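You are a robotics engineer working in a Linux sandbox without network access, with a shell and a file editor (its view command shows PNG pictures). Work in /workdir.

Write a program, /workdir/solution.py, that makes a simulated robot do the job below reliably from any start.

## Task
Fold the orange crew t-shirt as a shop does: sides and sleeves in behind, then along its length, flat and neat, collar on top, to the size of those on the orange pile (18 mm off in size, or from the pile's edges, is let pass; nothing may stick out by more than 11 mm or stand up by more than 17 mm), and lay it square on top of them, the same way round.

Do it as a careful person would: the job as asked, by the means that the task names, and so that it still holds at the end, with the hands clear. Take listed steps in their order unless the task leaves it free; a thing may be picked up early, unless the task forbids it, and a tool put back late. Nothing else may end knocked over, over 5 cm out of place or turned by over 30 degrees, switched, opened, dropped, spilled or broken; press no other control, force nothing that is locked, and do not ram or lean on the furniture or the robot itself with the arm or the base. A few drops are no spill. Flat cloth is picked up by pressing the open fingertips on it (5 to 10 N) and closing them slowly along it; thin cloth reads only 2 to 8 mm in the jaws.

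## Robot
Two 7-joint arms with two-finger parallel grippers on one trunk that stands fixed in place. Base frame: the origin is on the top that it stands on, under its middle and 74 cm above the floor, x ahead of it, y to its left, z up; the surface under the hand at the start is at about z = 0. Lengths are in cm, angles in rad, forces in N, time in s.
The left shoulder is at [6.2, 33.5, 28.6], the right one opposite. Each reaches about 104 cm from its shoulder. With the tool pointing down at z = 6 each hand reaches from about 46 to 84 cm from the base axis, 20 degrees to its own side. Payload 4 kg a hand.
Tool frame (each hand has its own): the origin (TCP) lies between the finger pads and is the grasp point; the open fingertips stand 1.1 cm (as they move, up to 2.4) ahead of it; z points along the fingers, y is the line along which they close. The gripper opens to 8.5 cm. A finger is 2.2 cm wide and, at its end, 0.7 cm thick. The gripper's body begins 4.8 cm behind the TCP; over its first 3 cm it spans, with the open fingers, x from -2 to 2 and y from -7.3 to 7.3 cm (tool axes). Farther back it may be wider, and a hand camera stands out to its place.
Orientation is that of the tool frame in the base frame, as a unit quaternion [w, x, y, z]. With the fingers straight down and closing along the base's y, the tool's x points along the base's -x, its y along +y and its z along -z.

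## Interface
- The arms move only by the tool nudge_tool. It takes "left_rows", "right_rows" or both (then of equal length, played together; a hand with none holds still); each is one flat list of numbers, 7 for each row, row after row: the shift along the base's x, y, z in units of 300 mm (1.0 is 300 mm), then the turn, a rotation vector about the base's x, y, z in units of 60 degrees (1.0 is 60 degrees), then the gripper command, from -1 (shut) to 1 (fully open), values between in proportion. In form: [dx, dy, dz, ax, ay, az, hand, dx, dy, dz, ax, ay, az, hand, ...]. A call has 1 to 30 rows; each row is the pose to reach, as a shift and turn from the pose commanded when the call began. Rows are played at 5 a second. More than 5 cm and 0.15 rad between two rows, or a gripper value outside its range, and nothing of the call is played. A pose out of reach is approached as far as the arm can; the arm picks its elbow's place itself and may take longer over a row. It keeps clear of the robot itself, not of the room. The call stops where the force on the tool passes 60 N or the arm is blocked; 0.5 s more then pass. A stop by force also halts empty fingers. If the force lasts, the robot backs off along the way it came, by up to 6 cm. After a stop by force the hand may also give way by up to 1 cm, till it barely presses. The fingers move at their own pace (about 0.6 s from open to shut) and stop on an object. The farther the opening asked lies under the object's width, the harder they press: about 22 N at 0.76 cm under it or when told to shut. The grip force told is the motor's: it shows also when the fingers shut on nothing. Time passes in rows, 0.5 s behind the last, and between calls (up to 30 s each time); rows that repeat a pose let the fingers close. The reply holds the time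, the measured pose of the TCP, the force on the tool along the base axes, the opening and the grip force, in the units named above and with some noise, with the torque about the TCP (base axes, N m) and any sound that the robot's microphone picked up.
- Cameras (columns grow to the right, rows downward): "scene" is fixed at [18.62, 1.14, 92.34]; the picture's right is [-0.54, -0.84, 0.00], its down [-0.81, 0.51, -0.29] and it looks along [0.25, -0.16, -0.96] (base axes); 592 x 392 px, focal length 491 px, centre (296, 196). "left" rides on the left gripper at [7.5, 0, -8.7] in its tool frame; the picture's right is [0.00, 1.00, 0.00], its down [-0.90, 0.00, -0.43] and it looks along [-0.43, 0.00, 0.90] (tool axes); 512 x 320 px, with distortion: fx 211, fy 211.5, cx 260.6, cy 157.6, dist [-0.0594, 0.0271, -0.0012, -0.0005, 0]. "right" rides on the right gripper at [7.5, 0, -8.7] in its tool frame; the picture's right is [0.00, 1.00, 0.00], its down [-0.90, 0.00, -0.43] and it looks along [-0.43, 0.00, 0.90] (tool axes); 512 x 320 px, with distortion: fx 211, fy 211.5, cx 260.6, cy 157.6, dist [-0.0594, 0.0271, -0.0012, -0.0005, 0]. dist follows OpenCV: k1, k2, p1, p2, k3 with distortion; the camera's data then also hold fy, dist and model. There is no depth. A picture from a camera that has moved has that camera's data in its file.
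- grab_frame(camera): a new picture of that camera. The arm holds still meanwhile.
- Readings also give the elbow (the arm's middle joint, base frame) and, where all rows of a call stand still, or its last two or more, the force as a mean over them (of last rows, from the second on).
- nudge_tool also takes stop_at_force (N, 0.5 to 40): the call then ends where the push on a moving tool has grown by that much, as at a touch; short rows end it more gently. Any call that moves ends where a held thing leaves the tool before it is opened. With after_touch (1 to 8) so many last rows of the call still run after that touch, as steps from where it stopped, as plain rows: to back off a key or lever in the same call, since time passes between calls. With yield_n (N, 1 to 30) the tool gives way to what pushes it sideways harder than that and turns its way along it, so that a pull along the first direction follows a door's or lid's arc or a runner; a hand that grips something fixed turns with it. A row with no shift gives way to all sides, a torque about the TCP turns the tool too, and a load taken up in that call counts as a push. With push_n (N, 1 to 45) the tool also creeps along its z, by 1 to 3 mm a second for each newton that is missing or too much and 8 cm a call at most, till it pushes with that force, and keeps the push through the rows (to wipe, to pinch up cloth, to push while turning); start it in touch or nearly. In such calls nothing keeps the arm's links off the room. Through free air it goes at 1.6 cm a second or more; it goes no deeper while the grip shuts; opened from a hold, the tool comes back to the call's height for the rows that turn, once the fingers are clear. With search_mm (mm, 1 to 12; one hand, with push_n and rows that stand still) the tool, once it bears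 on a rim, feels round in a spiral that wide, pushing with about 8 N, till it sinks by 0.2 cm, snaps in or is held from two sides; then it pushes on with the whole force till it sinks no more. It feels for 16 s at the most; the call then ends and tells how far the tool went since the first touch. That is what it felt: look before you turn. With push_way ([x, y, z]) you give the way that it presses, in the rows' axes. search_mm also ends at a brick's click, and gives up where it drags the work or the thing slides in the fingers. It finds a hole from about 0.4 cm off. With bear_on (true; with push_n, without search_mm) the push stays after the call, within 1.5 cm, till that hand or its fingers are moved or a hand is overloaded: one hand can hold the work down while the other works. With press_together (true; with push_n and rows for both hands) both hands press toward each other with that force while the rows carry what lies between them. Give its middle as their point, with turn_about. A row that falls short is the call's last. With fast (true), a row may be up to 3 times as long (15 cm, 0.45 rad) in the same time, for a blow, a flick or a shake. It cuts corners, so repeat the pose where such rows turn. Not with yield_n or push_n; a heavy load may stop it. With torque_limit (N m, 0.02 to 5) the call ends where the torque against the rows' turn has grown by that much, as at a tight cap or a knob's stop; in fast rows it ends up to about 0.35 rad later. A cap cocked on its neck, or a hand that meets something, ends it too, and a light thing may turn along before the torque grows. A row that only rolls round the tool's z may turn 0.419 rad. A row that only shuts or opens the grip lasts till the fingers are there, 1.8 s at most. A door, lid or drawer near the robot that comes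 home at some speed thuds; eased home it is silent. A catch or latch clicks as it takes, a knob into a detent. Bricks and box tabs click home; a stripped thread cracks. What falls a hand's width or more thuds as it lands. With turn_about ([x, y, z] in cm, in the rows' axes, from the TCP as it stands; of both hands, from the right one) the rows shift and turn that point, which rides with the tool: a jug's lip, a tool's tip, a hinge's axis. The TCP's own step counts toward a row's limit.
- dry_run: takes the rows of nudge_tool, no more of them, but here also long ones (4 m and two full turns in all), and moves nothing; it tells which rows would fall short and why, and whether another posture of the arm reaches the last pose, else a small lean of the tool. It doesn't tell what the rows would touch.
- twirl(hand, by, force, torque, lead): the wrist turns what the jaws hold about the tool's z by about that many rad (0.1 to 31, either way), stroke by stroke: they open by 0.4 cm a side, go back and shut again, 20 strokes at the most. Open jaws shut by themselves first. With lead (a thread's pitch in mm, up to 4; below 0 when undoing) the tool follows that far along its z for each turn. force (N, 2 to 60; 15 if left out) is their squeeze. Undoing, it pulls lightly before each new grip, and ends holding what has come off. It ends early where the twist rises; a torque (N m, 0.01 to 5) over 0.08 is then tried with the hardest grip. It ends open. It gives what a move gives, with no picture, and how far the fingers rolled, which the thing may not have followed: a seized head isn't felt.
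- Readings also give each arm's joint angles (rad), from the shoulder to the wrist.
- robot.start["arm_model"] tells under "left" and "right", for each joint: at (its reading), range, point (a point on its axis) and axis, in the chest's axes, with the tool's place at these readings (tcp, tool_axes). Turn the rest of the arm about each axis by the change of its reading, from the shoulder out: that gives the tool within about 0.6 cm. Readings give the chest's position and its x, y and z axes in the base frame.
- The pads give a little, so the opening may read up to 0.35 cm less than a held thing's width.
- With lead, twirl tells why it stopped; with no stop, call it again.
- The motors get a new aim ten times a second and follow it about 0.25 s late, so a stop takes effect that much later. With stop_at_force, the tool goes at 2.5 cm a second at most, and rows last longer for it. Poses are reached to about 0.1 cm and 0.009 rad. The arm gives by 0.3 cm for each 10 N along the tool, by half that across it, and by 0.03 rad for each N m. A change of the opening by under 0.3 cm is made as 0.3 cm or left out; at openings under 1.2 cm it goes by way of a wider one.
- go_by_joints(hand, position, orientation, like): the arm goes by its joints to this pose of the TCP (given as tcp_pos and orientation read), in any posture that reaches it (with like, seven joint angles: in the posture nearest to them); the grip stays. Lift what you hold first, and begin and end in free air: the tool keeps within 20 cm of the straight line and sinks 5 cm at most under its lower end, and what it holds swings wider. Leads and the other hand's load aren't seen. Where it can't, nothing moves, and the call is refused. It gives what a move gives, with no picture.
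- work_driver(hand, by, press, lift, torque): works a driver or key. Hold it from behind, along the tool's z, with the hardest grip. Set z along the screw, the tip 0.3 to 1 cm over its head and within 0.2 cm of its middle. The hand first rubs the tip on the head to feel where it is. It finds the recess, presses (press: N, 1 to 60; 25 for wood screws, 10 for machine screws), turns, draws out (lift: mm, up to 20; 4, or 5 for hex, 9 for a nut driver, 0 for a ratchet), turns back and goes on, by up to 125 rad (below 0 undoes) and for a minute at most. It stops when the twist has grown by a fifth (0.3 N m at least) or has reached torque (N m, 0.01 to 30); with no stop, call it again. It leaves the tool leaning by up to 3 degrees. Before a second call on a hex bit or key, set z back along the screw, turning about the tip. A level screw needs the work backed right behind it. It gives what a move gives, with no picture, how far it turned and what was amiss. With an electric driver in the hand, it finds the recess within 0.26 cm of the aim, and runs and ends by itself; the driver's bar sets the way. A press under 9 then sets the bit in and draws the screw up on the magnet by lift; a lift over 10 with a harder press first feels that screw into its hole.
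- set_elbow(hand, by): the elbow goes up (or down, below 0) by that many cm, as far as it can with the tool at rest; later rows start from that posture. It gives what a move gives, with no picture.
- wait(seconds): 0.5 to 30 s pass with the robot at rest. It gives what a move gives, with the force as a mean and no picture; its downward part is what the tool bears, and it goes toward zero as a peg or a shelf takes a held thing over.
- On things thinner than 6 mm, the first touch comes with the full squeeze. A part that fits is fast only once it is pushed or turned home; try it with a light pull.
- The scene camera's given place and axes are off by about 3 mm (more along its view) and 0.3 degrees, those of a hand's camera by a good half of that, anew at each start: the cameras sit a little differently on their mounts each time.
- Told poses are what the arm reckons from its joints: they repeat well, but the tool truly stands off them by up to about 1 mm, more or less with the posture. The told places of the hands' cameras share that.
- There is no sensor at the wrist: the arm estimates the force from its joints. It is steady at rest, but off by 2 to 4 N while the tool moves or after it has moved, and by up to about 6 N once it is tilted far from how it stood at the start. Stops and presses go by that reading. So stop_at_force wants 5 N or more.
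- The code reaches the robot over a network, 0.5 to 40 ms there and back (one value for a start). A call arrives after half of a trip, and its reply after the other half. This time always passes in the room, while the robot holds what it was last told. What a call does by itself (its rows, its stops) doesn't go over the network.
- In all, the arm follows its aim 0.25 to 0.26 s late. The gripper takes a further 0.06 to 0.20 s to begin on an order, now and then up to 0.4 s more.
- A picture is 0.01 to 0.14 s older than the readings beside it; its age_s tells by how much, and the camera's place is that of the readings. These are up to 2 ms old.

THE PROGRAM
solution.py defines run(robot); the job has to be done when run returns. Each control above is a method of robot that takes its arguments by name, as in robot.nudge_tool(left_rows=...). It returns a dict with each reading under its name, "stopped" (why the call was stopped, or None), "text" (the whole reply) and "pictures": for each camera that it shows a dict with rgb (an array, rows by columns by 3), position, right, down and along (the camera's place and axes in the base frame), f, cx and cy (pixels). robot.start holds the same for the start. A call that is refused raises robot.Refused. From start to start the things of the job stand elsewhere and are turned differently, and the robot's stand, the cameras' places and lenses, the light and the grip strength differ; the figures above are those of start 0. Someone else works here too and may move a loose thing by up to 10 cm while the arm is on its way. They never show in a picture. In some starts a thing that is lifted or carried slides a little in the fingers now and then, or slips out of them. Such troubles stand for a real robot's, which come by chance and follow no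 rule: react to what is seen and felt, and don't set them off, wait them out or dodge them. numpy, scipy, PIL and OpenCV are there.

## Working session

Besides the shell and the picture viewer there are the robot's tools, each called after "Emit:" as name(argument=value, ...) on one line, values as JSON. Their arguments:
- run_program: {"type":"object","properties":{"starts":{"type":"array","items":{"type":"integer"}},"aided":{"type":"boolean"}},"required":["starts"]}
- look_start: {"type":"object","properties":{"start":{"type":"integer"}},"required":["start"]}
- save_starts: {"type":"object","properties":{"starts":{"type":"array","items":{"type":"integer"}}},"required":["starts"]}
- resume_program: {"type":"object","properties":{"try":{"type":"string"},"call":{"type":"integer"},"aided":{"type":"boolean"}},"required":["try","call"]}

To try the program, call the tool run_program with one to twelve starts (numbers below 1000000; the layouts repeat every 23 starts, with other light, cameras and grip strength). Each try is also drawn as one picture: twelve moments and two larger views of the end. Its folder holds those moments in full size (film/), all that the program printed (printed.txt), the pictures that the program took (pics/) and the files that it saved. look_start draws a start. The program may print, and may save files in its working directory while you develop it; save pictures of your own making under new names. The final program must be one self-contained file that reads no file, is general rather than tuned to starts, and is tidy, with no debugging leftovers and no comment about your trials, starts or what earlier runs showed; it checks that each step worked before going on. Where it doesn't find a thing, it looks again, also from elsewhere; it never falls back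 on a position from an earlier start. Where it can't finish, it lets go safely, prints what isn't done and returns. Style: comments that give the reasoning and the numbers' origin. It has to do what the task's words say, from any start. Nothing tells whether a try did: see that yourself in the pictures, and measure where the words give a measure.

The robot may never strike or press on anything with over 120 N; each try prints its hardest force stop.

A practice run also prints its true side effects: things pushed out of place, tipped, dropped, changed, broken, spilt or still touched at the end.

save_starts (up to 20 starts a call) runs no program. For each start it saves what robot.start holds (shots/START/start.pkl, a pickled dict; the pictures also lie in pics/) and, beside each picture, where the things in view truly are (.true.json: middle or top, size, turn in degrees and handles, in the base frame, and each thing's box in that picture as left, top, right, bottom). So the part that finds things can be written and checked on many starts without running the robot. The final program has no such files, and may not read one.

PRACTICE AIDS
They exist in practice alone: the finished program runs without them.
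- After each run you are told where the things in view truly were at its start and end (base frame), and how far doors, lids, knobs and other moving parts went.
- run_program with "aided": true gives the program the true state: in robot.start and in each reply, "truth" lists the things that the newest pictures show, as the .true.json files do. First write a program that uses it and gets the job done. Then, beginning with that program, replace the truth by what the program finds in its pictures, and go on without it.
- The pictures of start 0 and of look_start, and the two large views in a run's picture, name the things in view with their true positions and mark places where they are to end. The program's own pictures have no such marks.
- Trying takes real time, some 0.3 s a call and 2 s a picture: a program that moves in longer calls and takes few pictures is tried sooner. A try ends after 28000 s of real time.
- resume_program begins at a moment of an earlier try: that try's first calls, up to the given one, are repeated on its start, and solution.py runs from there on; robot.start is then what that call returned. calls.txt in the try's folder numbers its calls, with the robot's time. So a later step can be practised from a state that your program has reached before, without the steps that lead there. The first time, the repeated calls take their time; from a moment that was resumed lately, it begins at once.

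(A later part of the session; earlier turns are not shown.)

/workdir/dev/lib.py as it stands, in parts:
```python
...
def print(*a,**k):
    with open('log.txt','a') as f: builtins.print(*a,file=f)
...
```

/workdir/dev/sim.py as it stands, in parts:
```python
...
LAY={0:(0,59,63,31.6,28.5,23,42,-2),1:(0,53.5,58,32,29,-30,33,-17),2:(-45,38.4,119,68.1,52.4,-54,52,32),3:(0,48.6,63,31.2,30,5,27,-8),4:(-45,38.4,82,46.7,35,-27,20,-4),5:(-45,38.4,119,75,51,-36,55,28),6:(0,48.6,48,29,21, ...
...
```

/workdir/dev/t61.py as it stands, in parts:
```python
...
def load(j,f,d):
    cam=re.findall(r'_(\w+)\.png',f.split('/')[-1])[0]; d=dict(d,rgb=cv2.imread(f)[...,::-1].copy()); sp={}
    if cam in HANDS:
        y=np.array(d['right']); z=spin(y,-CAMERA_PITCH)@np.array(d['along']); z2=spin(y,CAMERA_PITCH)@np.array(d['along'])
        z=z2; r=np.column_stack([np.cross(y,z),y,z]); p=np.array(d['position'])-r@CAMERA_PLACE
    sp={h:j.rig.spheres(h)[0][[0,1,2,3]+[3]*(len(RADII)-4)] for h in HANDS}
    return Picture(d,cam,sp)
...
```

```bash
cd /workdir; for s in 644 645 646 647 648 649 651 653; do echo == $s; grep -E "stands up|are \[|measures|not neat|onto the pile|DONE|done" runs/099_start$s/printed.txt | cut -c1-150; done
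```

```text
== 644
 1079 s: folded, it measures [25.  21.9] cm; the pile [24.7 21.7] cm
 1105 s: folded, it measures [24.6 21.5] cm; the pile [24.7 21.7] cm
 1105 s: drawing the shirt onto the pile
 1146 s: it stands up by 2.65 cm and over the pile's edges by [-0.   1.2  0.6 -0. ] cm
 1190 s: it stands up by 1.45 cm and over the pile's edges by [-0.   1.1  0.4  0.2] cm
 1190 s: collar, right, fold and left are [-0.3  1.1  0.4  0.2] cm off, the print 4 degrees
 1190 s: done: the shirt lies folded on the pile
== 645
  392 s: folded, it measures [23.4 22. ] cm; the pile [24.4 21.5] cm
  420 s: folded, it measures [23.1 21.9] cm; the pile [24.4 21.4] cm
  445 s: folded, it measures [23.2 22. ] cm; the pile [24.4 21.4] cm
  445 s: drawing the shirt onto the pile
  499 s: it stands up by 2.45 cm and over the pile's edges by [-0.   2.1 -0.   0.9] cm
  596 s: it stands up by 2.95 cm and over the pile's edges by [-0.   1.6 -0.   0.1] cm
  656 s: it stands up by 2.15 cm and over the pile's edges by [-0.   1.8 -0.  -0. ] cm
  714 s: it stands up by 1.95 cm and over the pile's edges by [-0.   1.8 -0.  -0. ] cm
  755 s: it stands up by 1.35 cm and over the pile's edges by [-0.   2.1 -0.  -0. ] cm
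  755 s: collar, right, fold and left are [-1.2  2.1 -0.7 -0.3] cm off, the print 1 degrees
  755 s: that is not neat enough; the shirt is taken off again
 1134 s: folded, it measures [23.6 22.1] cm; the pile [24.4 21.4] cm
 1166 s: folded, it measures [23.6 22. ] cm; the pile [24.4 21.4] cm
 1191 s: folded, it measures [23.5 21.8] cm; the pile [24.5 21.5] cm
 1191 s: drawing the shirt onto the pile
 1242 s: it stands up by 2.95 cm and over the pile's edges by [-0.   2.2  0.7  0.1] cm
 1305 s: it stands up by 2.15 cm and over the pile's edges by [-0.   1.6  0.7  0. ] cm
 1369 s: it stands up by 1.95 cm and over the pile's edges by [-0.   1.5  0.6 -0. ] cm
 1412 s: it stands up by 1.45 cm and over the pile's edges by [-0.   2.6  0.5 -0. ] cm
 1412 s: collar, right, fold and left are [-1.6  2.6  0.5 -0.5] cm off, the print 10 degrees
 1412 s: that is not neat enough; the shirt is taken off again
 1463 s: folded, it measures [22.2 21.3] cm; the pile [24.5 21.5] cm
 1463 s: that is not neat or not of the pile's size; the shirt is folded anew
 1794 s: folded, it measures [23.  22.1] cm; the pile [24.5 21.5] cm
 1794 s: that is not neat or not of the pile's size; the shirt is folded anew
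 2728 s: folded, it measures [24.4 23. ] cm; the pile [24.5 21.5] cm
 2754 s: folded, it measures [24.  22.8] cm; the pile [24.5 21.5] cm
 2761 s: drawing the shirt onto the pile
 2826 s: it stands up by 3.35 cm and over the pile's edges by [-0.   2.2 -0.   0.8] cm
 2885 s: it stands up by 2.25 cm and over the pile's edges by [-0.   2.  -0.   0.6] cm
 2940 s: it stands up by 1.55 cm and over the pile's edges by [-0.   2.6  0.1  0.3] cm
 2980 s: it stands up by 2.55 cm and over the pile's edges by [-0.   1.8  0.2  0.3] cm
 3024 s: it stands up by 1.65 cm and over the pile's edges by [-0.   2.9  0.  -0. ] cm
 3052 s: it stands up by 1.45 cm and over the pile's edges by [-0.   2.8  0.   0.1] cm
 3052 s: collar, right, fold and left are [-0.9  2.8 -0.3 -0.2] cm off, the print -1 degrees
 3052 s: NOT DONE: the shirt lies on the pile, but not neatly enough
== 646
  293 s: folded, it measures [23.6 21.3] cm; the pile [24.4 21.6] cm
  315 s: folded, it measures [23.8 21.1] cm; the pile [24.4 21.6] cm
  318 s: drawing the shirt onto the pile
  351 s: it stands up by 2.05 cm and over the pile's edges by [-0.   1.4  0.2  0.1] cm
  381 s: it stands up by 1.35 cm and over the pile's edges by [-0.   1.8  0.2 -0. ] cm
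  410 s: it stands up by 2.35 cm and over the pile's edges by [-0.   1.3  0.1 -0. ] cm
  437 s: it stands up by 0.00 cm and over the pile's edges by [-0.   2.9  0.1 -0. ] cm
  437 s: collar, right, fold and left are [-1.1  2.9 -0.3 -0.8] cm off, the print 2 degrees
  437 s: that is not neat enough; the shirt is taken off again
  925 s: folded, it measures [24.  21.6] cm; the pile [24.4 21.5] cm
  945 s: folded, it measures [23.9 21.5] cm; the pile [24.3 21.9] cm
  961 s: folded, it measures [23.7 21.4] cm; the pile [24.3 21.9] cm
  961 s: drawing the shirt onto the pile
  998 s: it stands up by 3.95 cm and over the pile's edges by [-0. -0. -0.  0.] cm
 1028 s: it stands up by 2.55 cm and over the pile's edges by [ 0.  -0.  -0.   0.4] cm
 1055 s: it stands up by 2.55 cm and over the pile's edges by [-0.  -0.  -0.   0.6] cm
 1077 s: it stands up by 2.35 cm and over the pile's edges by [-0. -0. -0.  1.] cm
 1101 s: it stands up by 2.65 cm and over the pile's edges by [-0.  -0.  -0.   1.2] cm
 1128 s: it stands up by 2.55 cm and over the pile's edges by [-0.  -0.  -0.   1.5] cm
 1128 s: collar, right, fold and left are [-0.9 -1.4 -0.4  1.5] cm off, the print -1 degrees
 1128 s: that is not neat enough; the shirt is taken off again
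 1723 s: folded, it measures [23.9 21. ] cm; the pile [24.3 21.9] cm
 1746 s: folded, it measures [23.9 20.7] cm; the pile [24.3 21.9] cm
 1763 s: folded, it measures [23.9 20.7] cm; the pile [24.3 22.2] cm
 1763 s: drawing the shirt onto the pile
 1799 s: it stands up by 2.85 cm and over the pile's edges by [-0.   0.9  0.4 -0. ] cm
 1830 s: it stands up by 1.45 cm and over the pile's edges by [-0.   0.9  0.3 -0. ] cm
 1830 s: collar, right, fold and left are [-1.   0.9 -0.1 -0. ] cm off, the print -1 degrees
 1830 s: done: the shirt lies folded on the pile
== 647
  312 s: folded, it measures [24.5 24.5] cm; the pile [24.7 21.9] cm
  312 s: that is not neat or not of the pile's size; the shirt is folded anew
 1070 s: folded, it measures [23.7 21.6] cm; the pile [24.7 21.9] cm
 1097 s: folded, it measures [23.6 21.6] cm; the pile [24.8 21.8] cm
 1097 s: drawing the shirt onto the pile
 1139 s: it stands up by 2.85 cm and over the pile's edges by [-0.   2.2 -0.   0.5] cm
 1191 s: it stands up by 1.95 cm and over the pile's edges by [-0.   1.2  0.2  0.7] cm
 1248 s: it stands up by 1.65 cm and over the pile's edges by [-0.   1.5  0.3  0.2] cm
 1296 s: it stands up by 3.15 cm and over the pile's edges by [-0.   1.5  0.2 -0. ] cm
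 1336 s: it stands up by 1.35 cm and over the pile's edges by [-0.   2.5  0.5 -0. ] cm
 1336 s: collar, right, fold and left are [-1.7  2.5  0.5 -1.5] cm off, the print -2 degrees
 1336 s: that is not neat enough; the shirt is taken off again
 2790 s: folded, it measures [24.2 23.2] cm; the pile [24.8 21.8] cm
 2816 s: folded, it measures [24.  22.8] cm; the pile [24.7 21.8] cm
 2816 s: drawing the shirt onto the pile
 2857 s: it stands up by 2.45 cm and over the pile's edges by [-0.   1.3 -0.   1.6] cm
 2938 s: it stands up by 2.15 cm and over the pile's edges by [-0.   0.6  0.3  0.9] cm
 2977 s: it stands up by 1.35 cm and over the pile's edges by [-0.   1.1  0.2  0.9] cm
 3023 s: it stands up by 1.95 cm and over the pile's edges by [-0.   0.6  0.3  0.9] cm
 3053 s: it stands up by 0.00 cm and over the pile's edges by [-0.   1.3  0.1  0.7] cm
 3053 s: collar, right, fold and left are [-0.8  1.3 -0.5  0.7] cm off, the print -4 degrees
 3053 s: done: the shirt lies folded on the pile
== 648
  576 s: folded, it measures [24.4 22.7] cm; the pile [24.3 21.5] cm
  604 s: folded, it measures [24.3 22.5] cm; the pile [24.3 21.4] cm
  604 s: drawing the shirt onto the pile
  639 s: it stands up by 3.05 cm and over the pile's edges by [-0.   1.1  0.1  1.3] cm
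  687 s: it stands up by 0.00 cm and over the pile's edges by [-0.  -0.   0.3  2.3] cm
  699 s: it stands up by 0.00 cm and over the pile's edges by [-0.  -0.   0.3  2.3] cm
  711 s: it stands up by 0.00 cm and over the pile's edges by [-0.  -0.   0.3  2.3] cm
  711 s: collar, right, fold and left are [-0.6 -0.  -0.1  2.3] cm off, the print -1 degrees
  711 s: that is not neat enough; the shirt is taken off again
 2082 s: folded, it measures [23.7 22.1] cm; the pile [24.3 21.4] cm
 2102 s: folded, it measures [23.7 21.9] cm; the pile [24.3 21.4] cm
 2118 s: folded, it measures [23.6 22. ] cm; the pile [24.2 21.4] cm
 2118 s: drawing the shirt onto the pile
 2152 s: it stands up by 2.45 cm and over the pile's edges by [-0.   0.2 -0.   0.7] cm
 2186 s: it stands up by 0.00 cm and over the pile's edges by [-0.   0.2  0.2  1. ] cm
 2186 s: collar, right, fold and left are [-0.9 -0.9 -0.4  1. ] cm off, the print 1 degrees
 2186 s: done: the shirt lies folded on the pile
== 649
  265 s: folded, it measures [24.  19.8] cm; the pile [24.5 21.6] cm
  265 s: that is not neat or not of the pile's size; the shirt is folded anew
  644 s: folded, it measures [24.7 21.1] cm; the pile [24.5 21.6] cm
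  668 s: folded, it measures [24.6 21. ] cm; the pile [24.5 21.6] cm
  687 s: folded, it measures [24.4 21.1] cm; the pile [24.5 21.5] cm
  687 s: drawing the shirt onto the pile
  720 s: it stands up by 1.95 cm and over the pile's edges by [ 0.4  0.1 -0.   0.8] cm
  754 s: it stands up by 1.55 cm and over the pile's edges by [ 0.4  0.5 -0.   0.4] cm
  778 s: it stands up by 0.00 cm and over the pile's edges by [ 0.4  1.2 -0.  -0. ] cm
  778 s: collar, right, fold and left are [-0.6  1.2 -0.2 -0.2] cm off, the print -4 degrees
  778 s: done: the shirt lies folded on the pile
== 651
  319 s: folded, it measures [23.9 22.3] cm; the pile [24.5 21.6] cm
  341 s: folded, it measures [23.6 22.4] cm; the pile [24.5 21.6] cm
  358 s: folded, it measures [23.8 22.3] cm; the pile [24.6 21.6] cm
  358 s: drawing the shirt onto the pile
  392 s: it stands up by 2.45 cm and over the pile's edges by [-0.   2.1  0.3  1.4] cm
  466 s: it stands up by 1.95 cm and over the pile's edges by [-0.   1.4  0.2  1.4] cm
  536 s: it stands up by 1.85 cm and over the pile's edges by [-0.   1.   0.3  1.6] cm
  610 s: it stands up by 1.65 cm and over the pile's edges by [-0.   0.9  0.3  1.6] cm
  639 s: it stands up by 0.00 cm and over the pile's edges by [-0.   0.6  0.3  2.3] cm
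  639 s: collar, right, fold and left are [-0.6  0.6 -0.8  2.3] cm off, the print 9 degrees
  639 s: that is not neat enough; the shirt is taken off again
 1087 s: folded, it measures [24.7 22.1] cm; the pile [24.6 21.6] cm
 1108 s: folded, it measures [24.4 21.9] cm; the pile [24.6 21.5] cm
 1129 s: folded, it measures [24.3 22.1] cm; the pile [24.6 21.5] cm
 1129 s: drawing the shirt onto the pile
 1164 s: it stands up by 2.45 cm and over the pile's edges by [-0.   0.3 -0.   1.8] cm
 1219 s: it stands up by 2.35 cm and over the pile's edges by [ 0.1  0.1 -0.   2. ] cm
 1261 s: it stands up by 1.95 cm and over the pile's edges by [-0.  -0.  -0.   2.4] cm
 1307 s: it stands up by 2.15 cm and over the pile's edges by [0.2 0.4 0.3 1.5] cm
 1335 s: it stands up by 1.35 cm and over the pile's edges by [0.2 0.2 0.3 1.5] cm
 1335 s: collar, right, fold and left are [-1.1 -1.4  0.1  1.5] cm off, the print 4 degrees
 1335 s: done: the shirt lies folded on the pile
== 653
  566 s: folded, it measures [23.8 21.6] cm; the pile [24.3 21.5] cm
  590 s: folded, it measures [24.  21.9] cm; the pile [24.3 21.5] cm
  597 s: drawing the shirt onto the pile
  632 s: it stands up by 2.65 cm and over the pile's edges by [-0.   0.8  0.9  1. ] cm
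  692 s: it stands up by 2.75 cm and over the pile's edges by [-0.   1.2  0.9  0.4] cm
  720 s: it stands up by 0.00 cm and over the pile's edges by [-0.   1.   0.9  0.7] cm
  720 s: collar, right, fold and left are [-1.   1.   0.9  0.7] cm off, the print 4 degrees
  720 s: done: the shirt lies folded on the pile
```

```bash
cd /workdir; grep -n -A14 "def cramp" src/d_bench.py; grep -n -A32 "def choose" src/b_rig.py; grep -n -A22 "def sides" src/*.py; grep -n -A22 "def humps" src/*.py; cd dev; python3 -c "
from sim import LAY
for k in range(23): print(k, LAY[k])"; cat sim2.py
```

```text
118:    def cramp(self, xy):
119-        """A price for cloth that lies on points (the last axis but one). Lying partly
120-        on the pile or hanging over the edge is less bad than meeting a column; with
121-        a quarter over the edge it may slide to the floor."""
122-        over, clear = np.clip(-self.depth(xy) / 3, 0, 1).mean(-1), np.minimum(self.clear(xy), self.fence(xy))
123-        return (short(clear, 1.0).max(-1) / 5 + 3 * (clear < 0).mean(-1)
124-                + 2 * over + (over / 0.15) ** 4 + 6 * np.clip(1 - self.pile.distance(xy) / 2, 0, 1).mean(-1))
125-
126-
127-# A shirt of the pile as it shows from above, in its own axes: its size, and the
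128-# print's bar and emblem as (from, to, half width).
129-SLAB_SIZE = np.array([23.6, 21.3])
130-SLAB_PRINT = ((7.0, 9.3, 6.0, 1.0), (-1.2, 6.1, 3.7, 0.45))
131-
132-
166:    def choose(self, prices, build, traits=None, tries=100):
167-        """Rehearse candidates, the cheapest first; build(i) gives one's ways. Those whose
168-        traits are like a tried one's are put back. Returns the index and the plan of the best."""
169-        found, order = None, np.array(prices, float)
170-        while tries > 0 and order.min() < (found[1].cost - 0.05 if found else 12.0):
171-            i = order.argmin()
172-            order[i], tries = np.inf, tries - 1
173-            if traits is not None:
174-                order += 0.15 * (norm(traits - traits[i]) < 1)
175-            plan = self.rehearse(build(i))
176-            if plan:
177-                plan.cost += prices[i]
178-                if found is None or plan.cost < found[1].cost:
179-                    found = (i, plan)
180-                if plan.cost < prices[i] + 3:
181-                    tries = min(tries, 20)
182-        if found is None:
183-            raise Trouble("the arms do not reach")
184-        return found
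185-
186-    def reach(self, hand, xy, way=None, z=2.0, wish=0.0, limit=36.0):
187-        """A rough price for a hand at xy, z. Its wrist should be 31 to 69 cm from the
188-        shoulder; for that the tool may lean along `way` (else as it likes), best by
189-        `wish` degrees. The columns and the mast's foot want 18 cm."""
190-        shoulder = self.arms[hand].shoulder
191-        line = xy - shoulder[:2]
192-        ahead = norm(line) if way is None else dot(line, way)
193-        lean = np.linspace(-limit, limit, 13)
194-        back, up = WRIST_TO_TCP * heading(lean).T[::-1]
195-        d = np.sqrt(dot(line, line)[..., None] - 2 * ahead[..., None] * back + back ** 2 + (z + up - shoulder[2]) ** 2)
196-        price = (short(d, 31) / 4) ** 2 + (short(69, d) / 3.5) ** 2 + ((lean - wish) / 70) ** 2
197-        return (price.min(-1) + (short(norm(line), 18) / 6) ** 2 + (short(np.hypot(norm(xy), z), 19) / 6) ** 2
198-                + (short(norm(xy - self.arms[OTHER[hand]].shoulder[:2]), 18) / 4) ** 2)
src/c_see.py:201:    def sides(self, over):
src/c_see.py-202-        """How far what is higher than `over` reaches to the slab's right and left."""
src/c_see.py-203-        grid = self.grid
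src/c_see.py-204-        body = grid.morph(grid.morph(self.height > over, cv2.MORPH_CLOSE, 0.6), cv2.MORPH_OPEN, 1.5)
src/c_see.py-205-        v = (grid.xy[..., 1] * grid.piece(body, (0, 0)))[np.abs(grid.xy[:, 0, 0]) < 8]
src/c_see.py-206-        return np.percentile(-v.min(1), 80), np.percentile(v.max(1), 80)
src/c_see.py-207-
src/c_see.py-208-
src/c_see.py-209-def view_ways(arm, target, height, long_way=None):
src/c_see.py-210-    """Ways (as in Rig.trial) for the hand's camera to have the target in the middle
src/c_see.py-211-    of the picture's clear upper part (15 degrees over its axis), from as nearly
src/c_see.py-212-    straight above as may be and with `long_way` across the picture."""
src/c_see.py-213-    out = arm.outward(target)
src/c_see.py-214-    ups = heading(bearing(out) + np.array([0, 30, -30, 60, -60]))
src/c_see.py-215-    if long_way is not None:
src/c_see.py-216-        ups = heading(bearing(long_way) + np.array([90, -90, 70, -70, 110, -110]))
src/c_see.py-217-    ways = []
src/c_see.py-218-    for up, back, aside in itertools.product(ups, (0, 8, -8, 16, -16, 26, 38), (0, 10, -10, 20, -20)):
src/c_see.py-219-        eye = at(target - out * back + left_of(out) * aside, height)
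src/c_see.py-220-        sight = unit(at(target) - eye)
src/c_see.py-221-        right = unit(np.cross(sight, at(up)))
src/c_see.py-222-        z = spin(right, CAMERA_PITCH - 15) @ sight
src/c_see.py-223-        r = np.column_stack([np.cross(right, z), right, z])
--
src/e_shirt.py:165:    def sides(self, frame, places):
src/e_shirt.py-166-        """Where the cloth begins and ends along the frame's second axis, at places on its first."""
src/e_shirt.py-167-        u, v = frame.local(self.cells).T
src/e_shirt.py-168-        rows = [v[np.abs(u - place) < 0.5] for place in places]
src/e_shirt.py-169-        return np.array([(row.min(), row.max()) if len(row) else (0.0, 0.0) for row in rows])
src/e_shirt.py-170-
src/e_shirt.py-171-    def strip(self):
src/e_shirt.py-172-        """The frame of a shirt with its sides folded in, its length and its sides."""
src/e_shirt.py-173-        first = heading(self.turn + 90 * (self.extent[1] > self.extent[0]))
src/e_shirt.py-174-        first *= np.sign((self.print_frame.origin - self.centre) @ first) or 1
src/e_shirt.py-175-        frame = Frame(self.centre, first, left_of(first))
src/e_shirt.py-176-        for _ in range(2):
src/e_shirt.py-177-            hem, neck = np.percentile(frame.local(self.cells)[:, 0], [0.3, 99.9])
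src/e_shirt.py-178-            places = hem + np.arange(2.0, 39.0)
src/e_shirt.py-179-            slope, offset = np.polyfit(places - hem, self.sides(frame, places).mean(1), 1)
src/e_shirt.py-180-            first = unit(frame.way((1, slope)))
src/e_shirt.py-181-            frame = Frame(frame.world((hem, offset)), first, left_of(first))
src/e_shirt.py-182-        return frame, neck - hem, self.sides(frame, np.arange(2.0, 43.0))
src/c_see.py:192:    def humps(self, over):
src/c_see.py-193-        """The places and heights of what stands up over a height, the highest first."""
src/c_see.py-194-        uv, found = self.grid.xy.reshape(-1, 2), []
src/c_see.py-195-        height = self.height.ravel() * (np.abs(uv) < self.slab.size / 2).all(1)
src/c_see.py-196-        while height.max() > over:
src/c_see.py-197-            found.append((uv[height.argmax()], height.max()))
src/c_see.py-198-            height = height * (norm(uv - found[-1][0]) > 4)
src/c_see.py-199-        return found
src/c_see.py-200-
src/c_see.py-201-    def sides(self, over):
src/c_see.py-202-        """How far what is higher than `over` reaches to the slab's right and left."""
src/c_see.py-203-        grid = self.grid
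src/c_see.py-204-        body = grid.morph(grid.morph(self.height > over, cv2.MORPH_CLOSE, 0.6), cv2.MORPH_OPEN, 1.5)
src/c_see.py-205-        v = (grid.xy[..., 1] * grid.piece(body, (0, 0)))[np.abs(grid.xy[:, 0, 0]) < 8]
src/c_see.py-206-        return np.percentile(-v.min(1), 80), np.percentile(v.max(1), 80)
src/c_see.py-207-
src/c_see.py-208-
src/c_see.py-209-def view_ways(arm, target, height, long_way=None):
src/c_see.py-210-    """Ways (as in Rig.trial) for the hand's camera to have the target in the middle
src/c_see.py-211-    of the picture's clear upper part (15 degrees over its axis), from as nearly
src/c_see.py-212-    straight above as may be and with `long_way` across the picture."""
src/c_see.py-213-    out = arm.outward(target)
src/c_see.py-214-    ups = heading(bearing(out) + np.array([0, 30, -30, 60, -60]))
0 (0, 59, 63, 31.6, 28.5, 23, 42, -2)
1 (0, 53.5, 58, 32, 29, -30, 33, -17)
2 (-45, 38.4, 119, 68.1, 52.4, -54, 52, 32)
3 (0, 48.6, 63, 31.2, 30, 5, 27, -8)
4 (-45, 38.4, 82, 46.7, 35, -27, 20, -4)
5 (-45, 38.4, 119, 75, 51, -36, 55, 28)
6 (0, 48.6, 48, 29, 21, 6, 27, -27)
7 (-45, 38.4, 107, 70.7, 48.5, -40, 42, 21)
8 (0, 38.6, 123, 15, 86, 6, 17, 58)
9 (-45, 33.4, 98, 51.9, 40.8, -71, 36, 14)
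10 (-45, 43.5, 108, 69.5, 47.1, -12, 38, 12)
11 (-45, 33.4, 106, 53, 46, -28, 41, 15)
12 (-45, 43.5, 113, 72, 53, -50, 48, 19)
13 (-45, 33.4, 115, 60, 53.3, -52, 52, 23)
14 (0, 58.6, 104, 35.8, 67.7, 17, 40, 40)
15 (-45, 38.4, 102, 54.4, 37.1, -66, 37, 11)
16 (-45, 33.4, 117, 67.7, 53.9, -37, 47, 30)
17 (-45, 33.4, 117, 72, 58, -36, 56, 38)
18 (0, 53.6, 48, 24.3, 13.8, 1, 31, -23)
19 (0, 53.6, 68, 34.4, 38.7, -23, 32, 3)
20 (-45, 38.4, 112, 66.6, 41.2, -19, 47, 24)
21 (-45, 38.4, 83, 43.6, 28.3, -71, 27, 0)
22 (-45, 38.4, 112, 67.5, 50.9, -30, 46, 12)
from sim import *
import io,contextlib
def go2(L):
    os.makedirs(f'/tmp/mock_start{L}',exist_ok=True); os.chdir(f'/tmp/mock_start{L}')
    ns={}; exec(compile(open('/workdir/solution.py').read(),'solution.py','exec'),ns); m=Sim(ns,L); J=ns['Job']; ns['MOST_STEPS']=16; ns['UNREADABLE']=()
    def hook(name,f):
        old=getattr(J,name)
        def new(self,*a,**k):
            r=old(self,*a,**k); f(r,self,*a); return r
        setattr(J,name,new)
    exec(open('/workdir/dev/hooks.py').read(),{**ns,'hook':hook,'m':m})
    class R:
        n=0
        def __init__(s,pics,b,slab): s.pictures=pics; R.n+=1
        def humps(s,o): return [(np.array([-5,10.]),8.0),(np.array([10,-8.]),7.5)] if R.n<3 else []
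        def sides(s,o): return 10.5,10.5
    ns['Relief']=R
    old=J.overhangs
    J.overhangs=lambda s,p:[(o,[(uv,f+(1.7 if R.n==1 and o[1] else 0)) for uv,f in pl]) for o,pl in old(s,p)]
    hook('stroke',lambda r,j,*a:j.tell('stroke '+str([np.round(j.bench.pile.local(j.bench.pile.centre+j.rig.aim[h][1][:2,1]),1) for h in('left','right')])))
    hook('push_in',lambda r,j,*a:j.tell('push'))
    t=time.time(); out=io.StringIO()
    with contextlib.redirect_stdout(out): ns['run'](m)
    return f'== {L} {time.time()-t:.0f}s\n'+out.getvalue()
if __name__=='__main__':
    from multiprocessing import Pool
    with Pool(2) as p:
        for r in p.imap(go2,[int(x) for x in sys.argv[1].split(',')]): print(r,end='',flush=True)
```

```bash
cd /workdir; ls old | tr '\n' ' '; grep -h -o "def [a-z_]*" old/*.py | sort | uniq -c | sort -rn | awk '{printf "%s:%s ",$3,$1}' | tr ' ' '\n' | grep -i -E "shift|nudge|drag|centre|square|align|steer|stroke|brush|smooth|pat|push|slide|tug" | tr '\n' ' '; ls *.md notes* dev/*.md 2>/dev/null; head -c 1500 shots/0/pics/000_scene.true.json; head -5 runs/099_start648/calls.txt | cut -c1-200
```

```text
solution_F1.py src_058 src_060 src_061 src_075 src_080 src_081 src_087 src_088 src_091 src_0939 src_095 src_098 src_098b src_F1 src_v1 stroke:1 slide_toward:1 slide_room:1 slide_price:1 slide:1 push_in:1 print_pattern:1 plan_slide:1 {"time_s": 0.0, "things": [{"name": "orange crew t-shirt", "centre": [42.4, -1.8, 3.0], "corners": [[51.8, -11.2, 1.5], [43.3, 8.8, 1.3], [31.0, 1.8, 0.6], [42.4, -11.8, 0.9]], "top_z": 8.8, "own_corners": [[50.2, -3.7, 0.2], [43.5, 1.1, 0.5], [43.5, 6.8, 0.1], [48.0, -10.6, 0.1]], "lies_open": 0.18, "neck": [32.5, 0.6, 0.9], "box": [193, 160, 294, 287]}, {"name": "folded orange t-shirt", "centre": [31.6, 28.5, 3.1], "size":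 [21.5, 24.4, 2.1], "yaw": 113.0, "tilt": 0, "foot_top_z": [2.1, 4.1], "box": [39, 301, 209, 392]}, {"name": "folded orange t-shirt", "centre": [30.8, 27.5, 1.0], "size": [21.5, 24.4, 2.1], "yaw": 111.0, "tilt": 0, "foot_top_z": [-0.2, 2.2], "box": [135, 297, 216, 392]}]}1 2.1 s set_elbow
2 7.3 s go_by_joints
3 12.0 s go_by_joints
4 12.0 s grab_frame
5 12.0 s grab_frame
```

```bash
cd /workdir; grep -r -h -o "def [a-z_]*" old/src_* dev/*.py | sort | uniq -c | awk '{print $3":"$1}' | grep -i -E "shift|nudge|drag|centre|square|align|steer|stroke|brush|smooth|pat|push|slide|tug|exp|trial" | tr '\n' ' '; echo; grep -r -i -h -E "on the pile.*(slid|drag)|(slid|drag).*(on|over) the pile" old/src_* | sort -u | cut -c1-220 | head -20; grep -l -i -E "^ *[0-9]+ s: (drag|shift)" runs/*/printed.txt | head; ls runs | sed 's/_start.*//' | uniq -c | tail -45 | tr '\n' ' '; python3 - <<'E'
import json,glob
S=set()
for f in glob.glob('shots/*/pics/000_scene.true.json'):
    for t in json.load(open(f))['things']:
        if 'size' in t and 'folded' in t['name']: S.add(tuple(t['size']))
print(S)
E
```

```text
nudge:1 nudge_tool:1 pat:5 pat_down:1 plan_slide:12 print_pattern:14 push:1 push_in:3 slide:14 slide_price:9 slide_room:9 slide_toward:9 smooth:6 stroke:9 strokes:1 trial:14 
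        limit = pile.size / 2 - 2.1     # a fingertip on the pile's rounded edge would drag the shirt off
      1 055       1 056       1 057      12 058       1 059      12 060      12 061       1 062       1 063       1 064       1 065       1 066       1 067       1 068       1 069       1 070       1 071       1 072       1 073       1 074       1 075       1 076       1 077       1 078       1 079      12 080       1 081       1 082       1 083       1 084       1 085       1 086       1 087      12 088       2 089       1 090       1 091       1 092       1 093       1 094      12 095       1 096       1 097      12 098      10 099 {(21.5, 24.4, 2.1)}
```

```bash
cd /workdir; grep -r -n -A14 "def nudge(" old/src_* dev/*.py | cut -c1-200 | head -40; grep -r -n -A12 "def push(" old/src_* dev/*.py | cut -c1-200| head -30; for r in 081 082 083 084 085 086 088 089 090 091 092 093 094 096 097; do for d in runs/${r}_*; do echo "$d $(wc -l < $d/calls.txt) $(head -c 200 $d/printed.txt | tr '\n' '|')"; done; done; ls -la --time-style=+%H:%M runs | grep -E " 0(8[1-9]|9[0-7])_" | awk '{print $6,$7}' | uniq -w5 | tr '\n' ' '
```

```text
dev/exp18.py:1:def nudge(j,shift,turn,z,w=OPEN,way=(0,1)):
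dev/exp18.py-2-    g,P=j.rig,j.bench.pile; ways=[]
dev/exp18.py-3-    for flip in(1,-1):
dev/exp18.py-4-        poses=[]
dev/exp18.py-5-        for f,h in((0,9),(0,3),(0,z),(1,z),(1,3),(1,9)):
dev/exp18.py-6-            cl=turned(P.way(way),turn*f)*flip; xy=P.world(np.array(shift)*(f-1)); r=tool_down(cl); poses.append((tips_at(at(xy,P.top+h),r,w),r))
dev/exp18.py-7-        ways.append((0,poses,None))
dev/exp18.py-8-    with g.on_pile(): plan=g.rehearse({'left':ways})
dev/exp18.py-9-    g.begin(plan); g.withdraw(plan.leg(1)); g.withdraw(plan.leg(2)|{'rows':3}); g.withdraw(plan.leg(3)|{'rows':3}); g.withdraw(plan.leg(4)|{'rows':3},plan.leg(5))
dev/exp18.py-10-def body(robot):
dev/exp18.py-11-    v=variant(); j=resumed(robot); j.rig.block=j.bench.pile=Slab((35.7,68),heading(17),(24.2,21.5),4.1); rim=np.zeros((1,2))
dev/exp18.py-12-    j.lies_well(rim)
dev/exp18.py-13-    for s,t,z,way in {'a':[((-1.5,0),0,1.0,(0,1)),((0,0),-5,1.0,(1,0)),((1.5,0),0,.6,(0,1)),((0,0),5,.6,(1,0)),((0,-1.5),0,.8,(1,0))]}[v]:
dev/exp18.py-14-        log('NOTE nudge',s,t,z); nudge(j,s,t,z,way=way); j.lies_well(rim)
dev/exp18.py-15-    robot.wait(seconds=.5)
dev/exp25.py:1:def push(j,pushes,opening=6.5):
dev/exp25.py-2-    rig,pile=j.rig,j.bench.pile
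dev/exp25.py-3-    def ways(i):
dev/exp25.py-4-        arm,found=rig.arms[HANDS[i]],[]
dev/exp25.py-5-        for flip in (1,-1):
dev/exp25.py-6-            poses=[]
dev/exp25.py-7-            for uv,out in pushes:
dev/exp25.py-8-                uv,out=np.array(uv,float),np.array(out,float)
dev/exp25.py-9-                for d,z in ((4.5,7),(4.5,-1.8),(1.7,-1.5),(1.5,0.2),(-1.2,0.25),(2.5,1.0),(2.5,7)):
dev/exp25.py-10-                    xy=pile.world(uv+out*d); o=pile.way(out)
dev/exp25.py-11-                    r=tool_down(left_of(o)*flip,arm.easy_lean(at(xy,pile.top+2),-o*8,o,30))
dev/exp25.py-12-                    poses.append((tips_at(at(xy,pile.top+z),r,opening),r))
dev/exp25.py-13-            found.append((0.,poses,None))
runs/081_start531 160 
runs/082_start539 170 
runs/083_start539 170 
runs/084_start539 170 
runs/085_start531 160 
runs/086_start539 170 
runs/088_start552 288 
runs/088_start556 332 
runs/088_start557 167 
runs/088_start559 293 
runs/088_start560 289 
runs/088_start563 212 
runs/088_start564 319 
runs/088_start567 313 
runs/088_start568 153 
runs/088_start570 294 
runs/088_start573 284 
runs/088_start574 221 
runs/089_start559 28 
runs/089_start564 26 
runs/090_start552 109 
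runs/091_start552 123 
runs/092_start552 109 
runs/093_start552 135 
runs/094_start568 202 
runs/096_start588 255 
runs/097_start588 274 
16:22 081_start531 16:42 082_start539 16:48 083_start539 16:53 084_start539 16:57 085_start531 17:02 086_start539 17:06 087_start531 18:16 088_start552 18:17 088_start556 18:00 088_start557 18:15 088_start559 18:16 088_start560 18:04 088_start563 18:21 088_start564 18:17 088_start567 17:59 088_start568 18:14 088_start570 18:11 088_start573 18:06 088_start574 18:32 089_start559 18:49 090_start552 18:52 091_start552 18:57 092_start552 19:00 093_start552 19:22 094_start568 20:31 095_start576 20:37 095_start578 20:36 095_start579 20:30 095_start581 20:29 095_start583 19:34 095_start584 20:07 095_start588 20:42 095_start589 20:34 095_start590 20:36 095_start593 20:35 095_start595 20:29 095_start596 21:07 096_start588 21:11 097_start588 
```

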